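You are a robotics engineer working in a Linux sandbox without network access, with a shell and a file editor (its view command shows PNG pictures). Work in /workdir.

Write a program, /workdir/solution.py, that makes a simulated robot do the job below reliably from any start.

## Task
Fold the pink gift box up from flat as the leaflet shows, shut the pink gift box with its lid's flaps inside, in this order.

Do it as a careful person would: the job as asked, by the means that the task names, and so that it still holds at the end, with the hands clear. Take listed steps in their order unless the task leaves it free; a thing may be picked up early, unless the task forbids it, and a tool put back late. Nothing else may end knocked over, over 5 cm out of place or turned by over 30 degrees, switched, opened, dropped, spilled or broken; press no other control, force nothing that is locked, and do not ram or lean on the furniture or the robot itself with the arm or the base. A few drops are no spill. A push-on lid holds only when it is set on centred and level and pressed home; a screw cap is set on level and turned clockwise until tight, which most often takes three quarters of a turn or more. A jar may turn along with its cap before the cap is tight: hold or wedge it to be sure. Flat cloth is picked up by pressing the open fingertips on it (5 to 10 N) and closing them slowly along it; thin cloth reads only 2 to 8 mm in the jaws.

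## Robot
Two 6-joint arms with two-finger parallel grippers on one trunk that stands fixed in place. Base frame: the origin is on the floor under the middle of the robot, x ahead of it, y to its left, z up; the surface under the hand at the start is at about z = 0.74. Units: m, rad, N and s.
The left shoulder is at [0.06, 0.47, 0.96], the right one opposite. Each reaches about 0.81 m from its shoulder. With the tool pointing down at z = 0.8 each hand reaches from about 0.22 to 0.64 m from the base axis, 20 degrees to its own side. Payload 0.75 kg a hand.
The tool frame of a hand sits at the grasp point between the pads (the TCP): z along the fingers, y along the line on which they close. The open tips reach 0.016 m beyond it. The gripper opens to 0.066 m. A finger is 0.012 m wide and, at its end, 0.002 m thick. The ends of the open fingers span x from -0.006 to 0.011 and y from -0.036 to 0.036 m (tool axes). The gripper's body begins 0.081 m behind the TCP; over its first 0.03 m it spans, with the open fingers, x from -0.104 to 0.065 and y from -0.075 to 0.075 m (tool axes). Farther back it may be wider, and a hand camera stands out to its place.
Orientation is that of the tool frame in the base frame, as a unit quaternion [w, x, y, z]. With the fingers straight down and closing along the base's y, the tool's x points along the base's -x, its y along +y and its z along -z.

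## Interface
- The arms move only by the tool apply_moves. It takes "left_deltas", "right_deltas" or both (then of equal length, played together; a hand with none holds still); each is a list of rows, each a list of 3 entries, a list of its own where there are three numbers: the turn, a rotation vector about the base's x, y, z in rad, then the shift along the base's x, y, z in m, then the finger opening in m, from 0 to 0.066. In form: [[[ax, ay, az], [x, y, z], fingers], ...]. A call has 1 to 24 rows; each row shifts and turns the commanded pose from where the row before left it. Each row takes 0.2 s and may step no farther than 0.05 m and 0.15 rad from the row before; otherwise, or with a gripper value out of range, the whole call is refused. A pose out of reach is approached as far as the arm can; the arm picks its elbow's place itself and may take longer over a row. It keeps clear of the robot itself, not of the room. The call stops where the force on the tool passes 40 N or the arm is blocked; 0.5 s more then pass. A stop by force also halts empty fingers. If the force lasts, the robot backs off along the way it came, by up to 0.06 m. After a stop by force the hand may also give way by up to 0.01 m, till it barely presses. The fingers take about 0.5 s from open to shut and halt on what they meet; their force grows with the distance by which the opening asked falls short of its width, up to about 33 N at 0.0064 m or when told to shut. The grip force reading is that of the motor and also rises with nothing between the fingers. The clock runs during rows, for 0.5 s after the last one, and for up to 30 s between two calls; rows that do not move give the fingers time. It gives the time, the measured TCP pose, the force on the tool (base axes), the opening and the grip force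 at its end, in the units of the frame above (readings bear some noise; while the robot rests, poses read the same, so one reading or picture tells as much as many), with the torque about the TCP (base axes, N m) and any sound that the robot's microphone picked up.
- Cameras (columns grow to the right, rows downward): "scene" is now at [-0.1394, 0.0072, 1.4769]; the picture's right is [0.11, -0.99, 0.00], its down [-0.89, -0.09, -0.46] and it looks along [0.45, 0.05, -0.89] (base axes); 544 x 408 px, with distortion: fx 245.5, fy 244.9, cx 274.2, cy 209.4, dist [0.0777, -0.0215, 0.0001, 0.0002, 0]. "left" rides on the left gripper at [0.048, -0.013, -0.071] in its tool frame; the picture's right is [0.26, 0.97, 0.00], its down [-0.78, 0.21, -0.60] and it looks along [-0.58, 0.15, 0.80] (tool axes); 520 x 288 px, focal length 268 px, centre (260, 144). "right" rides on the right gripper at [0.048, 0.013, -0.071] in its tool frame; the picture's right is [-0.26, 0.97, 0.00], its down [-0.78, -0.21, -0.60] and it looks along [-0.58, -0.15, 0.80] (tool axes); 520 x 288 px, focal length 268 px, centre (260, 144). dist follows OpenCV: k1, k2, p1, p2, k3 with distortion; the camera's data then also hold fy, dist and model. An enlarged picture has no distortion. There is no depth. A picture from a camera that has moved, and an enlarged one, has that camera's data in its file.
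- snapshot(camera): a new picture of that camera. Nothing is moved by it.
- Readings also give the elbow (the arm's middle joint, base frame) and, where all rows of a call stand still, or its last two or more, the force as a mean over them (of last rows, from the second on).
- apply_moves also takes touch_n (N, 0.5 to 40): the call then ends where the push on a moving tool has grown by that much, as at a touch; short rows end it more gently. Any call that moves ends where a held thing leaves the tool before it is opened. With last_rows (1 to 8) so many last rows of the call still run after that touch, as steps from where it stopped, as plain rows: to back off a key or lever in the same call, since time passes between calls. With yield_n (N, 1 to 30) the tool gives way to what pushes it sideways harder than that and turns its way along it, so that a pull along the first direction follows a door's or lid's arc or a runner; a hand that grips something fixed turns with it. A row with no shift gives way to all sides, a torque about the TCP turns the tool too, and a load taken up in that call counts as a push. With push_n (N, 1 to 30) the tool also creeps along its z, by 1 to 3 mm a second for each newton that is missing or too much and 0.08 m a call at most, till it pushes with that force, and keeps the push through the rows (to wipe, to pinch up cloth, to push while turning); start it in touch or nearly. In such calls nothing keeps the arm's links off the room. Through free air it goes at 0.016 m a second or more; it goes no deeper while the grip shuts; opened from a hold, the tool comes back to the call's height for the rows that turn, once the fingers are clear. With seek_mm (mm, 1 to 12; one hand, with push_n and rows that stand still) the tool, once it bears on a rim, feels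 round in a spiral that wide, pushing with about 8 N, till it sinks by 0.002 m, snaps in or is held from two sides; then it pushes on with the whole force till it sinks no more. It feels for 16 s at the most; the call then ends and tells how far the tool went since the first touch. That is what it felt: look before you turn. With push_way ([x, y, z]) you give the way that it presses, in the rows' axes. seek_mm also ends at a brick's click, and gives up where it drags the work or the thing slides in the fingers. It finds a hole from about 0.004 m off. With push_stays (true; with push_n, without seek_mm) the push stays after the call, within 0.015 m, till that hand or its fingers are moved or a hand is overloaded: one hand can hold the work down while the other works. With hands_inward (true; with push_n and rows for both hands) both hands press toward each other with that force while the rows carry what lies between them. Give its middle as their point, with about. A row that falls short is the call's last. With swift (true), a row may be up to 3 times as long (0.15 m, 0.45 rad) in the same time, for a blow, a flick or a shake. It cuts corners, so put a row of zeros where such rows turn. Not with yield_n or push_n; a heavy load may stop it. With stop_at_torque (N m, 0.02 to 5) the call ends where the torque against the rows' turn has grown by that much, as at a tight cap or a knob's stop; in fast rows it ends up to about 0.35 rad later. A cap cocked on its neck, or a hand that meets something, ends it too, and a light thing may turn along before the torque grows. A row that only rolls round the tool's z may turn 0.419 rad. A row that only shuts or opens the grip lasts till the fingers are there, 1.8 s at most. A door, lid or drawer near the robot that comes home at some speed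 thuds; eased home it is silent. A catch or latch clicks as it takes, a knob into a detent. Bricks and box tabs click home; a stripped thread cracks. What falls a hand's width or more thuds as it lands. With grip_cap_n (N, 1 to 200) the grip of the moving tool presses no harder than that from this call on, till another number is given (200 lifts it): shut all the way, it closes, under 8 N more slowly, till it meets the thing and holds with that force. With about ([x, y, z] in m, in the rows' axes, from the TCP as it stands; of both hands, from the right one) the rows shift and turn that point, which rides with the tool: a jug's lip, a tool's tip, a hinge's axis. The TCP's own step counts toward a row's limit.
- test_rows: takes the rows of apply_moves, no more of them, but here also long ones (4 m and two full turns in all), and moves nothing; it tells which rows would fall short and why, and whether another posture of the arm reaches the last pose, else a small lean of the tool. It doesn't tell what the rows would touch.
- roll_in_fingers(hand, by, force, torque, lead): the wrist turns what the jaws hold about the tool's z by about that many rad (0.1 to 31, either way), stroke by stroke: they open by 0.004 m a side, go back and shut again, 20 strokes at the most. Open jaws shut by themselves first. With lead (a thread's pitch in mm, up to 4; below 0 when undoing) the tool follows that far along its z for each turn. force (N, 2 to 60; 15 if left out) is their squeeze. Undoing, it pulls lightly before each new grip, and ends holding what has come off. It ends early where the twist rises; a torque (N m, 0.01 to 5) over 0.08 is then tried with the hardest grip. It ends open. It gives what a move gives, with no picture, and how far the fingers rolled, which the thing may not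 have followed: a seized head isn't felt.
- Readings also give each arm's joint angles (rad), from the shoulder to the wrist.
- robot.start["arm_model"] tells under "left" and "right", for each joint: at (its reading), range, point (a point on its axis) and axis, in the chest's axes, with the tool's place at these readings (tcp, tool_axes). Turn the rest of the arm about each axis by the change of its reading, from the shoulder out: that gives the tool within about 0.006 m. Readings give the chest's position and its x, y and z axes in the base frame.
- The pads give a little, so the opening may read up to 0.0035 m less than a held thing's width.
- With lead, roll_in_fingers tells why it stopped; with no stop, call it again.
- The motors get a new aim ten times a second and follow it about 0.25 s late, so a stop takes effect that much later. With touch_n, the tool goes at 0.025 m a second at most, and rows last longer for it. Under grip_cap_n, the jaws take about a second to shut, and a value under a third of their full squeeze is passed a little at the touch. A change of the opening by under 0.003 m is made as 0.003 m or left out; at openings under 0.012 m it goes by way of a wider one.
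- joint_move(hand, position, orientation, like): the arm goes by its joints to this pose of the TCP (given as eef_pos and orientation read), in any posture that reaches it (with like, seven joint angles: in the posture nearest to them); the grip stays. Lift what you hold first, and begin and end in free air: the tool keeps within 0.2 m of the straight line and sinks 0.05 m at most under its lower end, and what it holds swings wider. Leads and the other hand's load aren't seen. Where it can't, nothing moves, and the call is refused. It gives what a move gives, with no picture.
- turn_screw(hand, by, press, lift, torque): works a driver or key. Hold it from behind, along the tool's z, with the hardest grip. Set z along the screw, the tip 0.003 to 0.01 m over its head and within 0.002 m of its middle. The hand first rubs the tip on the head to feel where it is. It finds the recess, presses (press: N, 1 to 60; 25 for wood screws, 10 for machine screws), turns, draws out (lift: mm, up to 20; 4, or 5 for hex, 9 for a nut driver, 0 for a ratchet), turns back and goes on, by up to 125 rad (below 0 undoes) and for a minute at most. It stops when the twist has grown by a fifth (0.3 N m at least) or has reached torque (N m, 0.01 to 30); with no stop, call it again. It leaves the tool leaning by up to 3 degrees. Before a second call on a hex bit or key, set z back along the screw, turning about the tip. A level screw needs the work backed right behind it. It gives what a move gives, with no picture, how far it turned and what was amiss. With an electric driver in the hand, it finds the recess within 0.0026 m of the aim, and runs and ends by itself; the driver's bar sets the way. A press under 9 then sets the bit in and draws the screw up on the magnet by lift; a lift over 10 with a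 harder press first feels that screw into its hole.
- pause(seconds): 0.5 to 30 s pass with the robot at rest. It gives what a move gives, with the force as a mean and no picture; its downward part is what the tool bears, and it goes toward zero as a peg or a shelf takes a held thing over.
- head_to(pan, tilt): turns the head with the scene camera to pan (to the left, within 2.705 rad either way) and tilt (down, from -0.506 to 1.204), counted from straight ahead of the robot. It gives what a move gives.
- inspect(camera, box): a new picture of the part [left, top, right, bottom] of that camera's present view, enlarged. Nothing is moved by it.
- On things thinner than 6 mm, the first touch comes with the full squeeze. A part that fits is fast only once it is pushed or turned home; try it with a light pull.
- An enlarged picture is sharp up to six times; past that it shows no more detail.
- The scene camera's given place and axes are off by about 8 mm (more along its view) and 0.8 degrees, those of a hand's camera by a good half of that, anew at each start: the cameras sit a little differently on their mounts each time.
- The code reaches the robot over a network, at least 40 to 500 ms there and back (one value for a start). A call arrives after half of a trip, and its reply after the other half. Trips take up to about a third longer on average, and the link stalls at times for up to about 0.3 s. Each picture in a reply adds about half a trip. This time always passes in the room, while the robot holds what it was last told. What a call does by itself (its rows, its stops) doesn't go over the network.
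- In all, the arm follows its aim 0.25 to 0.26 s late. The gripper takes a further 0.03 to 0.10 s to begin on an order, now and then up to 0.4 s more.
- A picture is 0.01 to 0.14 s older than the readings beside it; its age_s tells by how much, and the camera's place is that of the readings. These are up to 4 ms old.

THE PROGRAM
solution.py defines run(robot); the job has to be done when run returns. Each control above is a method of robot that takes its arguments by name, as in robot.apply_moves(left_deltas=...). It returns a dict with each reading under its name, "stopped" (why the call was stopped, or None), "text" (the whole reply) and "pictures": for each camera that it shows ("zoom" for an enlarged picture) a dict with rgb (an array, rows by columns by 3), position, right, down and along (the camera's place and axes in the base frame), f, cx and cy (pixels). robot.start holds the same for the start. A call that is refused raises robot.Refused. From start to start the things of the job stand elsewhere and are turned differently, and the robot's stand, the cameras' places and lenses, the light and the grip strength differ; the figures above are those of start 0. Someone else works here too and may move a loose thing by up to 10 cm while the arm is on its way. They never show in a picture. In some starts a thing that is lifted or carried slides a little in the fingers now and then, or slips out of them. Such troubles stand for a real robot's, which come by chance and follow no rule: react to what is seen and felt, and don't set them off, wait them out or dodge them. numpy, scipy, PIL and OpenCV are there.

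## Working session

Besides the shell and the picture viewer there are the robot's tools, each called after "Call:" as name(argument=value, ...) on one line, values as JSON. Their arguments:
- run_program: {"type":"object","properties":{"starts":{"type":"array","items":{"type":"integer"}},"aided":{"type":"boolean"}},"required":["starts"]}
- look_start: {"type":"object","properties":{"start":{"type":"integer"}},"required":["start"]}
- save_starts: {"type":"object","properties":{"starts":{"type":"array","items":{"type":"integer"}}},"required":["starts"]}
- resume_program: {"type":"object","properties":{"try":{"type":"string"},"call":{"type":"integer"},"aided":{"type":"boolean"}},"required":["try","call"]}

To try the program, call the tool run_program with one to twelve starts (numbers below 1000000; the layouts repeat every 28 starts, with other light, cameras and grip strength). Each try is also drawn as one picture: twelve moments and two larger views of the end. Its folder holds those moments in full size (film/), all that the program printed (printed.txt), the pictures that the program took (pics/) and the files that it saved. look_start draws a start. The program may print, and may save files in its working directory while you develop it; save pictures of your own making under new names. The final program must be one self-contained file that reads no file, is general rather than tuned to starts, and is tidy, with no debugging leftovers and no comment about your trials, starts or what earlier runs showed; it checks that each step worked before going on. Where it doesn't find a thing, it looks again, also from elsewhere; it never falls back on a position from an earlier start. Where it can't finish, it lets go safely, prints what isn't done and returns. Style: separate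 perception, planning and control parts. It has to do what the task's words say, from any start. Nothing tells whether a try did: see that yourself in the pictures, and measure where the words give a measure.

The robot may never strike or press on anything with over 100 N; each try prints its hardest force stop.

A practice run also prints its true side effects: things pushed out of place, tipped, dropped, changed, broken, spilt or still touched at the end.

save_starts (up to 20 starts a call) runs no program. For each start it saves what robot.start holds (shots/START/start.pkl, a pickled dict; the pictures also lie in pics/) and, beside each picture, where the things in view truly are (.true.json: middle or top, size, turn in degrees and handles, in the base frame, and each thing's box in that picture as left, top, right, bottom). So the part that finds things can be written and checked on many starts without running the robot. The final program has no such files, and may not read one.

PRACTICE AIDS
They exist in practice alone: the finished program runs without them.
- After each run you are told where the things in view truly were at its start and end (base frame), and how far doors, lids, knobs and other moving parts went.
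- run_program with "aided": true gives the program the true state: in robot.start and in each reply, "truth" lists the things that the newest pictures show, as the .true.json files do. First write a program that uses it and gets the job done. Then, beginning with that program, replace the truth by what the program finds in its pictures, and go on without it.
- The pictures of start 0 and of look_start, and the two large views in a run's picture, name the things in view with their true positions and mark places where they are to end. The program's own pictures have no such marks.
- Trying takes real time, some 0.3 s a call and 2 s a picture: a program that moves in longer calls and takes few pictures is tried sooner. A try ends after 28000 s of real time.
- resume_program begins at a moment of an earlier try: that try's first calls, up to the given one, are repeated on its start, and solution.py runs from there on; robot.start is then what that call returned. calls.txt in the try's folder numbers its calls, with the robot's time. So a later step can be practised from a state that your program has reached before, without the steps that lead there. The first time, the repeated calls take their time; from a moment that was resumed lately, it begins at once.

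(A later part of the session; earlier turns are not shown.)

```bash
cd /workdir; ls; ls src dev; wc -l src/*; cat src/a_geometry.py
```

```text
dev
pics
runs
shots
solution.py
src
start0
dev:
a_geometry_old.py
akin.py
b
b_vision_old.py
bak
build.py
cal.pkl
dry.py
e1.py
e10.py
e11.py
e12.py
e13.py
e14.py
e15.py
e16.py
e17.py
e18.py
e19.py
e2.py
e20.py
e21.py
e22.py
e23.py
e24.py
e25.py
e26.py
e27.py
e28.py
e29.py
e3.py
e30.py
e4.py
e5.py
e6.py
e7.py
e8.py
e9.py
ed.py
film.py
geo0.py
kin.py
lib0.py
lib1.py
lib2.py
mk
mock.py
o
p1.py
p2.py
p3.py
plot.py
prim.py
prim_ok.py
rect.py
sheet.py
t1.py
t2.py
t3.py
t4.py
t5.py
t6.py
t7.py
t8.py
t9.py
tr.py
v1.py
v2.py
v3.py
v4.py
v5.py
v6.py
v7.py
v8.py
v9.py
vt.py
w.py
w1.py
w2.py
w3.py
wrap.py

src:
a_geometry.py
b_vision.py
c_planning.py
d_control.py
e_job.py
  203 src/a_geometry.py
  387 src/b_vision.py
  217 src/c_planning.py
  161 src/d_control.py
  633 src/e_job.py
 1601 total
"""Folds a flat mailer box up with two arms and shuts its lid.

Lengths are in mm, angles in degrees and forces in N. Moves are planned in the box's own axes.
"""
import re
from collections import namedtuple
from itertools import product

import cv2
import numpy as np
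from scipy.ndimage import map_coordinates
from scipy.optimize import least_squares
from scipy.spatial.transform import Rotation

# ======================================================================== geometry

EX, EY, UP = np.eye(3)
ZERO = np.zeros(3)
TABLE_Z = 740.0


class Mishap(Exception):
    """Something did not go as planned; the step under way has to start over."""


def sin(degrees):
    return np.sin(np.radians(degrees))


def cos(degrees):
    return np.cos(np.radians(degrees))


def heading(v):
    return np.degrees(np.arctan2(v[1], v[0]))


def length(v):
    return float(np.linalg.norm(v))


def turn(axis, degrees):
    """Rotation matrix about a unit axis."""
    x, y, z = axis
    k = np.array([[0, -z, y], [z, 0, -x], [-y, x, 0]])
    return np.eye(3) + sin(degrees) * k + (1 - cos(degrees)) * k @ k


def to_vector(rotation):
    return np.degrees(Rotation.from_matrix(rotation).as_rotvec())


def from_vector(vector):
    return Rotation.from_rotvec(np.radians(vector)).as_matrix()


class Frame:
    """A rigid placement. Calling it maps a point from its own axes to those it stands in."""

    def __init__(self, origin=ZERO, axes=np.eye(3)):
        self.origin, self.axes = np.array(origin, float), np.array(axes, float)

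    @classmethod
    def level(cls, origin, yaw):
        return cls(origin, turn(UP, yaw))

    @classmethod
    def about(cls, point, axis, degrees):
        rotation = turn(axis, degrees)
        return cls(point - rotation @ point, rotation)

    def __call__(self, point):
        return np.asarray(point, float) @ self.axes.T + self.origin

    def __matmul__(self, other):
        return Frame(self(other.origin), self.axes @ other.axes)

    def inverse(self):
        return Frame(-self.origin @ self.axes, self.axes.T)

    @property
    def yaw(self):
        return heading(self.axes[:, 0])

    @property
    def handedness(self):
        return 1 if np.linalg.det(self.axes) > 0 else -1


# ======================================================================== the blank
# Box axes: origin under the middle of the base, Y toward the lid, X away from the robot. Where the
# lid lies to the robot's right, these axes are mirrored and the hands swap their parts.

CARD = 3.0
HALF_X, HALF_Y, WALL = 91.5, 76.6, 43.0
EAR_Y, LID_X, LID_LENGTH, FLAP = 73.2, 87.0, 143.1, 35.0
LID_START = HALF_Y + WALL
LID_END = LID_START + LID_LENGTH


class Panel:
    """A convex piece of card. Its outline, on the flat blank, begins with its own crease."""

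    def __init__(self, name, parent, outline, creases=(0,)):
        self.name, self.parent = name, parent
        corners = np.c_[np.array(outline, float), np.zeros(len(outline))]
        sides = np.roll(corners, -1, 0) - corners
        ways = sides / np.linalg.norm(sides, axis=1)[:, None]
        normals = np.cross(ways, UP)
        normals *= np.sign(normals[0] @ (corners[0] - corners.mean(0)))
        self.hinge, self.axis = corners[0] + UP * CARD / 2, np.cross(UP, normals[0])
        self.planes = np.vstack([normals, UP, -UP])
        self.offsets = np.r_[(normals * corners).sum(1), CARD, 0]
        self.pink = np.array([k in creases for k in range(len(corners))] + [True, True])
        marks = [(corner + side * (k + 0.5) / n + UP * z, way)
                 for corner, side, way in zip(corners, sides, ways)
                 for n in [max(1, round(length(side) / 5))] for k in range(n) for z in (0, CARD)]
        self.marks, self.ways = (np.array(column) for column in zip(*marks))


def blank_panels():
    def band(x0, y0, x1, y1):
        return [(-x0, y0), (x0, y0), (x1, y1), (-x1, y1)]

    panels = [
        Panel('base', None, band(HALF_X, -HALF_Y, HALF_X, HALF_Y), (0, 1, 2, 3)),
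        Panel('front wall', 'base', band(93.3, -HALF_Y, 93.3, -119.6), (0, 2)),
        Panel('wall top', 'front wall', band(89.3, -119.6, 89.3, -126.4), (0, 2)),
        Panel('inner wall', 'wall top', band(89.3, -126.4, 86.5, -167.3)),
        Panel('back wall', 'base', band(92, HALF_Y, 92, LID_START), (0, 2)),
        Panel('lid', 'back wall', band(LID_X, LID_START, LID_X, LID_END), (0, 1, 2, 3)),
        Panel('flap', 'lid', band(82.2, LID_END, 70.6, LID_END + FLAP))]
    for which, sign in (('near', -1), ('far', 1)):
        def placed(*outline):
            return [(sign * x, y) for x, y in outline]

        side = which + ' side'
        panels += [
            Panel(side, 'base', placed((HALF_X, -EAR_Y), (HALF_X, EAR_Y), (135, EAR_Y),
                                       (135, -EAR_Y)), (0, 1, 3)),
            Panel(which + ' front ear', side, placed((94.8, -EAR_Y), (133.2, -EAR_Y), (133.2, -109),
                                                     (123.3, -128.8), (94.8, -128.8))),
            Panel(which + ' back ear', side, placed((94.8, EAR_Y), (133.2, EAR_Y), (133.2, 104.5),
                                                    (123.3, 124), (94.8, 124))),
            Panel(which + ' tab', 'inner wall', placed((33, -167.3), (68.5, -167.3), (65.5, -170.3),
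                                                       (35.5, -170.3))),
            Panel(which + ' wing', 'lid', placed((LID_X, 126.8), (LID_X, 256.5), (122.4, 243), (122.4, 163),
                                                 (108, 140), (101.6, 133), (94, 128)))]
    return panels


PANELS = blank_panels()
FLAT = {panel.name: 0.0 for panel in PANELS}


def unfold(folds):
    """The frame of each panel in the box's axes, for these crease angles."""
    frames = {None: Frame()}
    for panel in PANELS:
        frames[panel.name] = frames[panel.parent] @ Frame.about(panel.hinge, panel.axis, folds[panel.name])
    return frames


# ======================================================================== the arms

LEFT, RIGHT = HANDS = 'left', 'right'
SIDE = {LEFT: 1, RIGHT: -1}
SHOULDER = {hand: np.array([60, 470 * SIDE[hand], 960.0]) for hand in HANDS}
UPPER_ARM, FOREARM, WRIST_TO_TOOL = np.array([59.55, 0, 300]), 300.0, 199.8
JOINTS = ((UP, ZERO), (EY, UPPER_ARM), (EY, UP * FOREARM), (UP, ZERO), (EY, ZERO), (UP, UP * WRIST_TO_TOOL))
LOWEST = np.array([-174, -103, 15, -171, -103, -171])
HIGHEST = np.array([174, 69, 177, 171, 124, 171])
TIP = np.array([3.5, 0, 16])  # the middle of the fingertips, in the tool's axes
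TIP_HALF_WIDTH, OPEN = 4.9, 66.0


def arm_frames(hand, joints):
    """A frame at each joint, from the shoulder out, and last that of the tool."""
    frames = [Frame(SHOULDER[hand])]
    for (axis, link), angle in zip(JOINTS, joints):
        rotation = turn(axis, angle)
        frames.append(frames[-1] @ Frame(rotation @ link, rotation))
    return frames


def tool_frame(hand, joints):
    return arm_frames(hand, joints)[-1]


def joints_for(hand, tool, near=None):
    """The joint angles for a tool frame: nearest to those given, else in the usual posture."""
    wrist = tool(-UP * WRIST_TO_TOOL) - SHOULDER[hand]
    upper, crook = length(UPPER_ARM), heading(UPPER_ARM[[2, 0]])
    cosine = (wrist @ wrist - upper ** 2 - FOREARM ** 2) / (2 * upper * FOREARM)
    elbow = np.degrees(np.arccos(np.clip(cosine, -1, 1)))
    pitch = heading((wrist[2], length(wrist[:2]))) - heading((upper + FOREARM * cos(elbow), FOREARM * sin(elbow)))
    rest = (turn(UP, heading(wrist)) @ turn(EY, pitch + elbow)).T @ tool.axes
    joints = np.array([heading(wrist), pitch - crook, elbow + crook, heading(rest[:, 2]),
                       heading((rest[2, 2], length(rest[:2, 2]))), heading((-rest[2, 0], rest[2, 1]))])
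    if near is None:
        return joints
    flipped = joints * [1, 1, 1, 1, -1, 1] + [0, 0, 0, 180, 0, 180]
    return near + min(((option - near + 180) % 360 - 180 for option in (joints, flipped)), key=length)
```

```bash
cd /workdir; cat src/c_planning.py
```

```text
# ======================================================================== planning

LID, FRONT = 1, -1  # the two ends of the box, and the hands that work at them
NEAR, FAR = -1, 1
FLANKS = {NEAR: 'near', FAR: 'far'}
ENDS = {FRONT: 'front', LID: 'back'}
DOWN = np.diag([-1.0, 1.0, -1.0])
MID = CARD / 2


class Pose(namedtuple('Pose', 'tip axes opening')):
    """A hand: the point midway between its fingertips, the tool's axes and the jaws' opening."""

    def shifted(self, by):
        return self._replace(tip=self.tip + by)

    def raised(self, by):
        return self.shifted(UP * by)

    def opened(self, opening):
        return self._replace(opening=opening)

    def carried(self, frame):
        return Pose(frame(self.tip), frame.axes @ self.axes * [1, frame.handedness, 1], self.opening)

    @property
    def tool(self):
        return Frame(self.tip - self.axes @ TIP, self.axes)


def lean(toward, tilt, roll=0):
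    """Tool axes: the fingers lean by tilt from straight down toward a heading; unrolled, the jaws are level."""
    return turn(UP, toward) @ turn(EY, -tilt) @ DOWN @ turn(UP, roll)


def finger_at(point, axes, opening, way):
    """The pose that has, of the two fingertips, the one farther along this way at the point."""
    return Pose(point - np.sign(axes[:, 1] @ way) * axes[:, 1] * opening / 2, axes, opening)


def resting_on(point, axes, overlap=0):
    """Shut fingers whose lower edge rests on a point, so far behind their tips."""
    downward = -np.sign(round(axes[2, 0], 3)) * axes[:, 0]
    return Pose(point + axes[:, 2] * overlap - downward * (TIP_HALF_WIDTH + 0.1 * overlap), axes, 0.0)


def elbow_room(hand, poses):
    """The least margin, over these poses, of the arm's joints from their limits and from a straight wrist."""
    joints, room = None, np.inf
    for pose in poses:
        joints = joints_for(hand, pose.tool, joints)
        room = min(room, 2 * (67 - joints[1]), joints[2] - 29, joints[4] - 14, 115 - joints[4],
                   160 - abs(joints[3]), 160 - abs(joints[5]))
    return room


def first_in_reach(hand, place, options, plan):
    """The first option whose planned poses leave the arm room enough, else the one that leaves most."""
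    best = []
    for option in options:
        best.append((elbow_room(hand, [pose.carried(place) for pose in plan(option)]), option))
        if best[-1][0] > 6:
            break
    return max(best, key=lambda entry: entry[0])[1]


def on_edge(toward, tilt, flank=FAR):
    """Leaning tool axes with one finger above the other, and the long side of the hand's body toward a flank."""
    return min((lean(toward, tilt, roll) for roll in (90, -90)), key=lambda axes: flank * axes[0, 0])


def leans(toward, tilt, flank):
    """Tool axes for a pressing hand, the wished-for ones first; with a flank, on edge toward it."""
    options = [(swing, other) for swing in range(-40, 41, 10) for other in range(15, 51, 5)]
    return [on_edge(toward + swing, other, flank) if flank else lean(toward + swing, other)
            for swing, other in sorted(options, key=lambda option: abs(option[0]) / 2 + abs(option[1] - tilt))]


def polar(radius, angle, behind=0.0):
    """In a crease's cross-section (outward, up): a point of a panel at this angle, or so far behind it."""
    return np.array([radius * cos(angle) + behind * sin(angle), radius * sin(angle) - behind * cos(angle)])


class Crease(namedtuple('Crease', 'name hinge out width toward slant')):
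    """A spot on a crease at which a hand works, with its jaws across the crease.

    out: the way in which the panel lies when flat. The fingers lean along the crease, toward a
    heading, by slant. A tilt above zero tips the hand's body inward, over the box.
    """

    def at(self, spot):
        return self.hinge + self.out * spot[0] + UP * spot[1]

    def axes(self, tilt):
        return turn(np.cross(self.out, UP), tilt) @ lean(self.toward, self.slant)

    def outer_finger(self, spot, tilt, opening):
        return finger_at(self.at(spot), self.axes(tilt), opening, self.out)

    def inner_finger(self, spot, tilt, opening=0.0):
        return finger_at(self.at(spot), self.axes(tilt), opening, -self.out)

    def behind_edge(self, angle, tilt, depth, gap, opening=OPEN):
        """The outer finger a gap outside the panel's edge, its tip so deep below that edge."""
        return self.outer_finger(polar(self.width, angle) + polar(-depth, 90 + tilt, MID + gap), tilt, opening)

    def grip(self, angle, opening=0.0, radius=18):
        return Pose(self.at(polar(radius, angle)), self.axes(angle - 90), opening)

    def clamp(self, angle, pin=-42, depth=9):
        """The inner fingertip pins the card inside the crease; the outer finger holds the panel at this angle."""
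        span = polar(self.width, angle, MID) - (pin, MID)
        opening = np.sqrt(max(span @ span - depth ** 2, 0))
        tilt = heading(span) - heading((opening, depth))
        if angle > 90 + tilt:
            span = polar(self.width - depth, angle, MID) - (pin, MID)
            tilt, opening = heading(span), length(span)
        return self.inner_finger((pin, MID), tilt, min(opening - 2, OPEN))

    def slants(self, choices=range(0, 51, 5)):
        return [self._replace(slant=slant) for slant in sorted(choices, key=lambda slant: abs(slant - self.slant))]


def side_crease(flank, y, hand):
    return Crease(FLANKS[flank] + ' side', np.array([flank * HALF_X, y, MID]), flank * EX, 43.5, -90 * hand, 20)


def wing_crease(flank, y, hand):
    return Crease(FLANKS[flank] + ' wing', np.array([flank * LID_X, y, MID]), flank * EX, 35.4, -90 * hand, 20)


def front_crease(x, y=-HALF_Y):
    return Crease('front wall', np.array([x, y, MID]), -EY, WALL, 0, 0)


FLAP_CREASE = Crease('flap', np.array([-58, LID_END, MID]), EY, FLAP, 0, 0)


def scoop_way(crease, start):
    """The poses that scoop a panel up with the outer finger: beside it, raising it, and closing on it."""
    tilt = -5 if crease.out[0] > 0 else -18
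    angles = np.linspace(start, 70, 8)
    depths = 16 - angles / 20 if start < 14 else np.full(8, min(crease.width * sin(start) - 4.5, 16))
    upright = 90 + 0.8 * tilt
    return (crease.behind_edge(start, tilt, depths[0], 10),
            [crease.behind_edge(angle, tilt, depth, -2) for angle, depth in zip(angles, depths)],
            [crease.behind_edge(upright, upright - 90, 17, 0, opening) for opening in (OPEN, 50, 35, 20, 8)]
            + [crease.grip(upright)])


def hoist_way(crease, top):
    """Gripping a near panel, lift the card so that it tips over about the matching far crease."""
    span = 2 * abs(crease.hinge[0])
    return [crease.grip(90).shifted(span * np.array([1 - cos(angle), 0, sin(angle)]))
            for angle in np.linspace(0, top, 7)]


def ear_grip(flank, end, angle, flip):
    """The grip on an ear at this angle to its side wall, which is tipped outward a little as the ear goes round."""
    along = np.array([-flank * sin(angle), end * cos(angle), 0])
    across = flip * np.array([flank * cos(angle), end * sin(angle), 0])
    tipped = turn(EY, flank * 9 * abs(sin(angle)) ** 0.7)
    return Pose(np.array([flank * HALF_X, end * EAR_Y, 0]) + tipped @ (UP * 22 + along * 34),
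                tipped @ np.c_[np.cross(across, -UP), across, -UP], 0.0)


def front_push(crease, wall, bend, tilt, opening):
    """The inner fingertip behind the inner wall, for this angle of the front wall and this bend at its top."""
    return crease.inner_finger(polar(WALL, wall) + polar(35, wall + bend, MID), tilt, opening)


def roll_over(crease, inward, up, tilt, gap):
    """The inner fingertip at a spot on the inner wall, the outer one a gap off the front wall."""
    return crease.inner_finger((-inward, up), tilt, min((inward + MID + gap) / cos(tilt), OPEN))


def lid_point(wall, slope, along, above=MID):
    """A point over the lid's outer face; slope is the sum of the back wall's and the lid's angles."""
    y, z = polar(WALL, wall) + polar(along, slope, above)
    return np.array([0, HALF_Y + y, MID + z])


PROP = np.array([0, HALF_Y + MID, 27.5])


def under_lid(y, z):
    """The upper finger of the hand behind the box at this spot, the lower one clear of the table."""
    opening = np.clip((z - 58.5) * 2 / sin(70), 0, OPEN)
    return finger_at(np.array([0, y, z]), on_edge(-90, 70), opening, UP)


def lid_prop(tilt):
    """The lower finger against the upright back wall; the less the tilt, the farther the upper one bends the lid."""
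    return finger_at(PROP, on_edge(-90, tilt), OPEN, -UP)


def flap_pinch(wall, slope, flap, radius=25):
    """One fingertip on the lid close to its end, the other on the flap."""
    upper = lid_point(wall, slope, LID_LENGTH - 20)
    span = upper - lid_point(wall, slope, LID_LENGTH, 0) - np.r_[0, polar(radius, slope + flap, MID)]
    return finger_at(upper, on_edge(90, heading(span[1:])), min(length(span), OPEN), EY)


def lid_press(wall, slope, tilt=5, opening=52):
    return finger_at(lid_point(wall, slope, LID_LENGTH - 20), on_edge(90, tilt), opening, EY)


def calibration_poses(hand):
    """Poses over the blank that tell the errors of an arm's joints apart."""
    side = SIDE[hand]
    return [Pose(np.array([x, side * y, TABLE_Z + z]), lean(-side * toward, tilt, side * roll), OPEN)
            for x, y, z, toward, tilt, roll in ((370, 170, 90, 0, 0, 0), (450, 130, 80, 0, -25, 0),
                                                (500, 70, 90, 90, 30, 0), (400, 120, 90, 90, 0, 0),
                                                (390, 20, 90, 90, 40, 0), (380, 100, 90, 90, 30, 90),
                                                (400, 30, 110, 90, 50, 180), (370, 130, 120, 90, 60, 100))]
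```

```bash
cd /workdir; cat src/d_control.py
```

```text
# ======================================================================== control

PLAY = np.array([0.17, 0.86, 0.40, 0, 0, 0])  # by which friction holds each joint back
STIFFNESS = np.array([1050, 5240, 4010, 1050, 1750, 350])  # N mm per degree


class Arm:
    """Turns true joint angles into the robot's rows, making up for the joints' offsets, sag and friction."""

    def __init__(self, hand, reply):
        self.hand, self.offsets, self.sag, self.opening = hand, np.zeros(6), np.zeros(6), OPEN
        self.firm = self.holding = False
        self.read(reply)
        self.start_from_rest()

    def read(self, reply):
        w, *xyz = reply[self.hand + '_orientation']
        tool = Frame(np.array(reply[self.hand + '_eef_pos']) * 1000, Rotation.from_quat([*xyz, w]).as_matrix())
        joints = np.degrees(reply[self.hand + '_joint angles'])[[0, 1, 3, 4, 5, 6]]
        self.motors = joints_for(self.hand, tool, joints * np.where([1, 0, 0, 1, 0, 1], -SIDE[self.hand], 1))
        self.width = reply[self.hand + '_gripper_width'] * 1000

    def start_from_rest(self):
        """The robot now takes the measured pose for the commanded one."""
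        self.command, self.goal = self.motors, self.motors + self.offsets
        self.way, self.push, self.pushing = np.zeros(6), ZERO, ZERO

    def set_offsets(self, offsets):
        self.goal, self.offsets = self.goal + offsets - self.offsets, offsets

    def pose_at(self, joints):
        tool = tool_frame(self.hand, joints)
        return Pose(tool(TIP), tool.axes, self.opening)

    @property
    def aim(self):
        return self.pose_at(self.goal)

    @property
    def pose(self):
        return self.pose_at(self.motors + self.offsets)

    def learn_sag(self):
        """Near a straight wrist the two rolls can't be told apart, so the forearm's is given little of it."""
        self.sag = self.motors - self.command + PLAY * self.way
        excess = self.sag[3] - np.clip(self.sag[3], -0.6, 0.6)
        self.sag += excess * np.array([0, 0, 0, -1, 0, cos(self.motors[4])])

    def row(self, goal, opening):
        """The turn, shift and opening that lead on to these joint angles, pushing with self.push."""
        frames = arm_frames(self.hand, goal)
        torques = [np.cross(frames[-1](TIP) - frame.origin, self.push) @ frame.axes @ axis
                   for frame, (axis, _) in zip(frames, JOINTS)]
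        wanted = goal - self.offsets - self.sag + torques / STIFFNESS
        gap = wanted - self.command + PLAY * self.way
        self.way = np.where(np.abs(gap) > 0.07, np.sign(gap), self.way) * (not self.firm)
        before, self.command = tool_frame(self.hand, self.command), wanted + PLAY * self.way
        after = tool_frame(self.hand, self.command)
        self.goal, self.opening, self.pushing = goal, float(np.clip(opening, 0, OPEN)), self.push
        return to_vector(after.axes @ before.axes.T), after.origin - before.origin, self.opening


def rows_between(start, end, step, swing):
    return max(1, int(np.ceil(max(length(end.tip - start.tip) / step,
                                  length(to_vector(end.axes @ start.axes.T)) / swing) - 1e-6)))


def part_way(start, end, share):
    return Pose(start.tip + (end.tip - start.tip) * share,
                from_vector(to_vector(end.axes @ start.axes.T) * share) @ start.axes, end.opening)


def within_limits(joints):
    if np.any(joints < LOWEST) or np.any(joints > HIGHEST):
        raise Mishap('a pose is out of reach')
    return joints


class Motion:
    """Moves the arms through poses given in the robot's base frame."""

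    def __init__(self, robot):
        self.robot, self.heard = robot, ''
        self.arms = {hand: Arm(hand, robot.start) for hand in HANDS}

    def follow(self, paths, step=35, swing=6.3, lag=0, **options):
        """Straight lines through each arm's poses, in step with each other; the jaws follow so many rows late."""
        count = max(map(len, paths.values()))
        paths = {arm: [arm.aim, *path] + [path[-1]] * (count - len(path)) for arm, path in paths.items()}
        tracks = {arm: [(arm.goal, arm.opening)] for arm in paths}
        for k in range(count):
            rows = max(rows_between(path[k], path[k + 1], step, swing) for path in paths.values())
            for arm, path in paths.items():
                for row in range(1, rows + 1):
                    pose = part_way(path[k], path[k + 1], row / rows)
                    joints = within_limits(joints_for(arm.hand, pose.tool, tracks[arm][-1][0]))
                    tracks[arm].append((joints, pose.opening))
        self.play({arm: [(track[min(k, len(track) - 1)][0], track[max(k - lag, 0)][1])
                         for k in range(1, len(track) + lag)] for arm, track in tracks.items()}, **options)

    def swing(self, goals):
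        """By the joints to a pose for each arm, with the fingertips never lower than on the straight way."""
        ends = {arm: within_limits(joints_for(arm.hand, pose.tool)) for arm, pose in goals.items()}
        rows = max(max(int(np.abs(ends[arm] - arm.goal).max() / 7), rows_between(arm.aim, pose, 35, 6.3))
                   for arm, pose in goals.items())
        tracks = {arm: [] for arm in goals}
        for arm, goal in goals.items():
            for share in np.linspace(0, 1, rows + 1)[1:]:
                joints = arm.goal + (ends[arm] - arm.goal) * share
                pose = arm.pose_at(joints)
                dip = max(part_way(arm.aim, goal, share).tip[2] - pose.tip[2], 0)
                tracks[arm].append((joints_for(arm.hand, pose.raised(dip).tool, joints), goal.opening))
        self.play(tracks, dwell=1, free=True)

    def play(self, tracks, dwell=0, free=False):
        """Send tracks of joint angles and openings, then dwell for some rows. free: they end in free air."""
        moved, count = list(tracks), max(map(len, tracks.values()))
        for arm in self.arms.values():
            if arm not in tracks and np.any(arm.push != arm.pushing):
                tracks[arm] = [(arm.goal, arm.opening)] * count
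        pending, stops = [{arm: track[min(k, count - 1)] for arm, track in tracks.items()}
                          for k in range(count + dwell)], 0
        while pending:
            done, stopped = self.send(pending[:18])
            pending, stops = pending[done:], stops + bool(stopped)
            if any(arm.holding and arm.width < 0.7 for arm in tracks):
                raise Mishap('the card slipped out of the fingers')
            if stopped and ('left the tool' not in stopped or stops > 6):
                raise Mishap('a move was ' + stopped.split(' (the readings')[0])
        if free:
            for arm in moved:
                arm.learn_sag()

    def send(self, steps):
        """Send steps as rows; gives how many of them were done, and why the robot stopped, if it did."""
        rows, owners = {arm.hand + '_deltas': [] for arm in steps[0]}, []
        for k, step in enumerate(steps):
            jump = max(np.abs(goal - arm.goal).max() for arm, (goal, _) in step.items())
            moves = {arm.hand + '_deltas': arm.row(*target) for arm, target in step.items()}
            parts = 1 + int(max(max(length(spin) / 8.4, length(shift) / 49, jump / 11)
                                for spin, shift, _ in moves.values()))
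            owners += [k] * parts
            for name, (spin, shift, opening) in moves.items():
                rows[name] += [[np.radians(spin / parts).tolist(), (shift / parts / 1000).tolist(), opening / 1000]] * parts
        for first in range(0, len(owners), 24):
            reply = self.robot.apply_moves(**{name: part[first:first + 24] for name, part in rows.items()})
            self.heard += reply['text']
            for arm in self.arms.values():
                arm.read(reply)
                if re.search(arm.hand + ' hand.*short by 0.0*[1-9]', reply['text']):
                    arm.command = arm.motors - arm.sag + PLAY * arm.way
            if reply['stopped']:
                for arm in steps[0]:
                    push = arm.push
                    arm.start_from_rest()
                    arm.push = push
                row = re.search(r'stopped in row (\d+)', reply['text'])
                return owners[min(first + (int(row.group(1)) if row else 1), len(owners)) - 1], reply['stopped']
        return len(steps), None
```

```bash
cd /workdir; sed -n 1,330p src/e_job.py
```

```text
# ======================================================================== handling the box

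class Bench:
    """What is known of the box, and the looks and moves that all steps are made of.

    Poses and forces are given in the box's axes, hands as LID or FRONT.
    """

    def __init__(self, robot):
        self.eyes, self.motion = Eyes(robot), Motion(robot)
        self.arms = {LID: self.motion.arms[LEFT], FRONT: self.motion.arms[RIGHT]}
        self.place, self.folds, self.last_read = Frame((400, 0, TABLE_Z)), FLAT, FLAT
        self.doubtful, self.edge = [], None

    # ---- looking

    def find_blank(self):
        for pan, aside in ((0, 330), (0, 420), (20, 420), (-20, 420)):
            self.motion.swing({arm: Pose(np.array([370, SIDE[hand] * aside, TABLE_Z + 200]), DOWN, OPEN)
                               for hand, arm in self.motion.arms.items()})
            self.eyes.turn_head(pan)
            try:
                rough = find_blank(self.eyes.scene(np.array([440, 600 * sin(pan), TABLE_Z]), 480))
            except Mishap:
                continue
            if rough.share > 0.45:
                return rough.place
        raise Mishap('the flat box is not in sight')

    def calibrate(self):
        """Find the blank, and learn from views of it where the hands and cameras truly are."""
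        self.place = self.find_blank()
        before = fit_blank(self.eyes.box(self.place, FLAT), self.place, (12, 8, 5, 3, 3))
        shots = {hand: [] for hand in HANDS}
        for hand, arm in self.motion.arms.items():
            aside = arm.aim
            for pose in calibration_poses(hand):
                self.motion.swing({arm: pose})
                shots[hand].append((self.eyes.hand(arm), arm.motors))
            self.motion.swing({arm: aside})
        scene = self.eyes.box(self.place, FLAT)
        if sighting([scene], [before.place], FLAT).share < 0.8 * before.share:
            raise Mishap('the box has been moved')
        true = calibrate(scene, shots, self.place)
        if true.share < 0.6:
            raise Mishap('the views of the box do not agree')
        scene.camera = scene.camera @ true.head
        self.edge = table_edge(scene, true.place.origin[2])
        self.place, self.eyes.head, self.eyes.mounts = true.place, true.head, true.mounts
        for hand, arm in self.motion.arms.items():
            arm.set_offsets(true.offsets[hand])
            self.arms[SIDE[hand] * self.place.handedness] = arm

    def track(self):
        """Follow the box with the head's camera; gives the view in which it was found."""
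        view = self.eyes.box(self.place, self.folds)
        seen = locate(view, self.place, self.folds)
        if seen.share < 0.5:
            wide = self.eyes.box(self.place, self.folds, margin=190)
            other = self.eyes.box(locate(wide, self.place, self.folds, anywhere=True).place, self.folds)
            seen, view = max((seen, view), (locate(other, self.place, self.folds, anywhere=True), other),
                             key=lambda option: option[0].share)
        if seen.share < 0.25:
            raise Mishap('the box is not in sight')
        self.place = seen.place
        return view

    def make_sure_of_place(self):
        before = self.place
        self.track()
        if max(length(self.place(EY * y) - before(EY * y)) for y in (-100, 200)) > 20:
            raise Mishap('the box has moved')

    def read_creases(self, hands):
        """Read the creases, whether they have gone where they should or have stayed where they were."""
        views = [self.track()] + [self.eyes.hand(self.arms[hand]) for hand in hands]
        seen = max((read_creases(views, locate(views[0], self.place, folds).place, folds, self.doubtful)
                    for folds in (self.folds, self.last_read)), key=lambda seen: seen.matched * (1 - 0.4 / seen.share))
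        if seen.share < 0.35:
            raise Mishap('the box does not look as it should')
        self.place, self.folds, self.last_read = seen.place, seen.folds, seen.folds

    def survey(self):
        """With both hands clear and their cameras on the box, read its place and its creases."""
        shape = Shape(self.folds)
        names = self.doubtful or ['base']
        focus = shape.points[np.isin([panel.name for panel in PANELS], names)[MARK_PANEL]].mean(0)[1]
        for hand in sorted(self.arms, key=lambda hand: abs(self.arms[hand].aim.tip[1])):
            self.stand_back(hand, focus)
        self.read_creases(self.arms)
        self.doubtful = []

    def lookout(self, hand, focus):
        """A pose beside the box from which the hand's camera sees it round this Y."""
        side = SIDE[self.arms[hand].hand]
        y = side * np.clip(side * self.place(EY * focus)[1] + 220, 160, 360)
        pose = Pose(np.array([380, y, self.place.origin[2] + max(self.ceiling(), 150)]), lean(-90 * side, 10), OPEN)
        return pose.carried(self.place.inverse())

    def assume(self, changes):
        self.folds = {**self.folds, **changes}

    def expect(self, changes):
        """Note what these creases should now be at, and that they have to be read again."""
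        self.assume(changes)
        self.doubtful = [name for name in self.folds if name in changes or name in self.doubtful]

    # ---- moving

    def ceiling(self):
        return Shape(self.folds).points[:, 2].max() + 28

    def aim(self, hand):
        return self.arms[hand].aim.carried(self.place.inverse())

    def pose(self, hand):
        return self.arms[hand].pose.carried(self.place.inverse())

    def choose(self, hand, options, plan):
        return first_in_reach(self.arms[hand].hand, self.place, options, plan)

    def together(self, paths, **options):
        self.motion.follow({self.arms[hand]: [pose.carried(self.place) for pose in path]
                            for hand, path in paths.items()}, **options)

    def go(self, hand, *poses, **options):
        self.together({hand: poses or [self.aim(hand)]}, **options)

    def push(self, hand, force):
        """From the next move on, the hand bears on what it touches with this force."""
        self.arms[hand].push = self.place.axes @ force

    def travel(self, goals):
        """Through free air, above the box, to a pose for each hand."""
        ceiling = self.ceiling()

        def clear(pose):
            return pose.raised(max(ceiling - pose.tip[2], 0))

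        low = {hand: [clear(self.aim(hand))] for hand in goals if self.aim(hand).tip[2] < ceiling - 8}
        if low:
            self.together(low, free=True)
        self.motion.swing({self.arms[hand]: clear(pose).carried(self.place) for hand, pose in goals.items()})

    def come(self, hand, pose, above=12):
        """Down to a pose from above, after a last look at where the box is."""
        self.travel({hand: pose.raised(50)})
        self.make_sure_of_place()
        self.go(hand, pose.raised(above), free=True, dwell=1)
        self.go(hand, pose, step=8)

    def pressing_pose(self, hand, x, y, flank=None, motions=()):
        def plan(axes):
            pose = resting_on(np.array([x, y, CARD]), axes)
            return [pose.raised(70), pose] + [pose.carried(motion) for motion in motions]

        return plan(self.choose(hand, leans(-90 * hand, 25, flank), plan))[1]

    def hold_down(self, hand, pose, force=13):
        self.come(hand, pose, above=15)
        self.push(hand, -UP * force)
        self.go(hand)

    def ease_off(self, *hands):
        for hand in hands:
            self.push(hand, ZERO)
        self.together({hand: [self.pose(hand).raised(18), self.pose(hand).raised(65)] for hand in hands}, free=True)

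    def stand_back(self, hand, focus):
        pose = self.lookout(hand, focus)
        if length(pose.tip - self.aim(hand).tip) > 25:
            self.travel({hand: pose})

    def shut_on_card(self, hand, *poses):
        self.go(hand, *poses, dwell=3)
        if not 0.7 < self.arms[hand].width < 12:
            raise Mishap('the fingers missed the card')
        self.arms[hand].holding = True

    def let_go(self, hand, opening=36):
        self.arms[hand].holding = False
        pose = self.aim(hand).opened(opening)
        self.go(hand, pose, dwell=2)
        self.go(hand, pose.shifted(-pose.axes[:, 2] * 30), pose.shifted(-pose.axes[:, 2] * 30).raised(25), free=True)

    def grip_from_above(self, hand, crease, angle, radius=18):
        """Take a panel that stands about upright; closing the jaws straightens it."""
        grip = crease.grip(90, radius=radius)
        aside = crease.out * 0.7 * crease.width * cos(angle)
        self.come(hand, grip.opened(50).shifted(aside), above=crease.width - radius + 10)
        self.shut_on_card(hand, grip.opened(25).shifted(aside / 2), grip)

    def retreat(self):
        """Let go of everything and draw both hands back along their fingers."""
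        for hand, arm in self.arms.items():
            opening = max(arm.opening, 30) if arm.holding else arm.opening
            arm.holding = arm.firm = False
            self.push(hand, ZERO)
            pose = self.pose(hand).opened(opening)
            if pose.tip[2] < self.ceiling():
                self.go(hand, pose, dwell=2)
                self.go(hand, pose.shifted(-pose.axes[:, 2] * 50), step=20, free=True)

    # ---- bringing the box to where a step is done

    def station(self, inward, y):
        """The box square to the table, its middle so far in from the table's edge."""
        side = self.place.handedness
        return Frame((self.edge + inward, side * y, self.place.origin[2]), np.diag([1, side, 1]))

    def is_at(self, goal, slack=1.0):
        off = goal.inverse() @ self.place
        return max(abs(off.origin[0]) / 4, abs(off.origin[1]) / 12, abs(off.yaw) / 2.5) < slack

    def bring(self, inward, y, slack=1.5):
        goal = self.station(inward, y)
        for _ in range(3):
            if self.is_at(goal, slack):
                return
            if self.folds['near side'] > 55:
                self.carry(goal)
            else:
                self.drag(goal)
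            self.track()
        if not self.is_at(goal, 2 * slack):
            raise Mishap('the box could not be brought into place')

    def steer(self, hands, goal, lift, **options):
        """Move the hands, and the box with them, until the camera sees it at the goal."""
        for _ in range(4):
            motion = self.place.inverse() @ goal
            self.together({hand: [self.aim(hand).raised(lift), self.aim(hand).carried(motion).raised(lift),
                                  self.aim(hand).carried(motion)] for hand in hands}, swing=4, dwell=1, **options)
            self.place = goal
            self.track()
            if self.is_at(goal):
                break

    def drag(self, goal):
        """Slide the flat card under the fingertips of both hands."""
        poses = {}
        for hand, y in ((LID, 170), (FRONT, -50)):
            x = np.clip(self.edge + 50 - self.place(EY * y)[0], -40, 60)
            poses[hand] = self.pressing_pose(hand, x, y, motions=[self.place.inverse() @ goal])
        self.travel({hand: pose.raised(50) for hand, pose in poses.items()})
        self.make_sure_of_place()
        self.together({hand: [pose.raised(15)] for hand, pose in poses.items()}, free=True, dwell=1)
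        self.together({hand: [pose] for hand, pose in poses.items()}, step=6)
        for hand in poses:
            self.push(hand, -UP * 10)
        self.steer(poses, goal, 0, step=12)
        self.together({hand: [self.pose(hand)] for hand in poses}, step=12)
        self.ease_off(*poses)

    def carry(self, goal):
        """Take the box by its near side wall and set it down at the goal."""
        spot, motion = np.array([-HALF_X, 20, 0]), self.place.inverse() @ goal
        hand = LID if (self.place(spot)[1] + goal(spot)[1]) * goal.handedness > 0 else FRONT
        crease = self.choose(hand, side_crease(NEAR, spot[1], hand).slants(), lambda option: [
            option.grip(90).raised(55), option.grip(90), option.grip(90).carried(motion),
            option.grip(90).carried(motion).raised(55)])
        self.grip_from_above(hand, crease, self.folds[crease.name])
        self.steer([hand], goal, 3, step=20, free=True)
        self.let_go(hand)
        self.stand_back(hand, 0)


# ======================================================================== the steps of the job

class Pair(namedtuple('Pair', 'crease middle apart at_edge inside')):
    """A near and a far panel, and the two places for the box at which they are folded."""

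    def spot(self, flank):
        """The near panel is folded by the hand at the front, the far one by that at the lid's end."""
        return self.crease(flank, self.middle + flank * self.apart, flank)


SIDES = Pair(side_crease, 0, 50, (100, 5), (70, 55))
FRONT_STATION = 98, -42
WINGS = Pair(wing_crease, 203, 27, (88, -195), (66, -160))


class Job(Bench):
    """The leaflet's steps. Card springs back, so each panel is bent well past where it has to stay."""

    def __init__(self, robot):
        super().__init__(robot)
        self.locked = False

    def take(self, hand, crease, holder):
        """Get a panel into the jaws and upright; while it is scooped up, the other hand holds the card at holder."""
        start = self.folds[crease.name]
        self.expect({crease.name: start})
        if start > 58:
            self.grip_from_above(hand, crease, start)
        else:
            beside, rising, closing = scoop_way(crease, max(start, 0))
            self.hold_down(-hand, self.pressing_pose(-hand, *holder, flank=NEAR if crease.out[0] > 0 else FAR))
            self.come(hand, beside)
            self.go(hand, rising[0].shifted(crease.out), step=6)
            self.push(hand, -crease.out * 4)
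            self.push(-hand, crease.out * 2.4 - UP * 13)
            self.go(hand, *rising, step=7)
            self.push(hand, -crease.out * 2)
            self.shut_on_card(hand, *closing)
            self.push(hand, ZERO)
            self.push(-hand, -UP * 13)
        self.go(hand, crease.grip(90))
        if start <= 58:
            self.ease_off(-hand)

    def bend(self, hand, crease, top):
        """Bend the gripped panel over, and let it go where it will come to rest."""
        rest = 0.65 * (top - 18.5)
        self.go(hand, *[crease.grip(angle).raised(2) for angle in np.linspace(90, top, 4)[1:]], dwell=8)
        self.go(hand, *[crease.grip(angle).raised(1) for angle in np.linspace(top, rest + 4, 4)[1:]])
        self.expect({crease.name: rest})
        self.let_go(hand)

    def best_slant(self, hand, options, extra=lambda crease: []):
        """Of these ways to work at a crease, one in which the arm can scoop the panel up and bend it."""
        def plan(crease):
            beside, rising, _ = scoop_way(crease, np.clip(self.folds[crease.name], 0, 58))
            return [beside.raised(50), *rising[::3], *map(crease.grip, (90, 105, 120, 135)), *extra(crease)]

        return self.choose(hand, options, plan)

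    def start_pair(self, pair):
```

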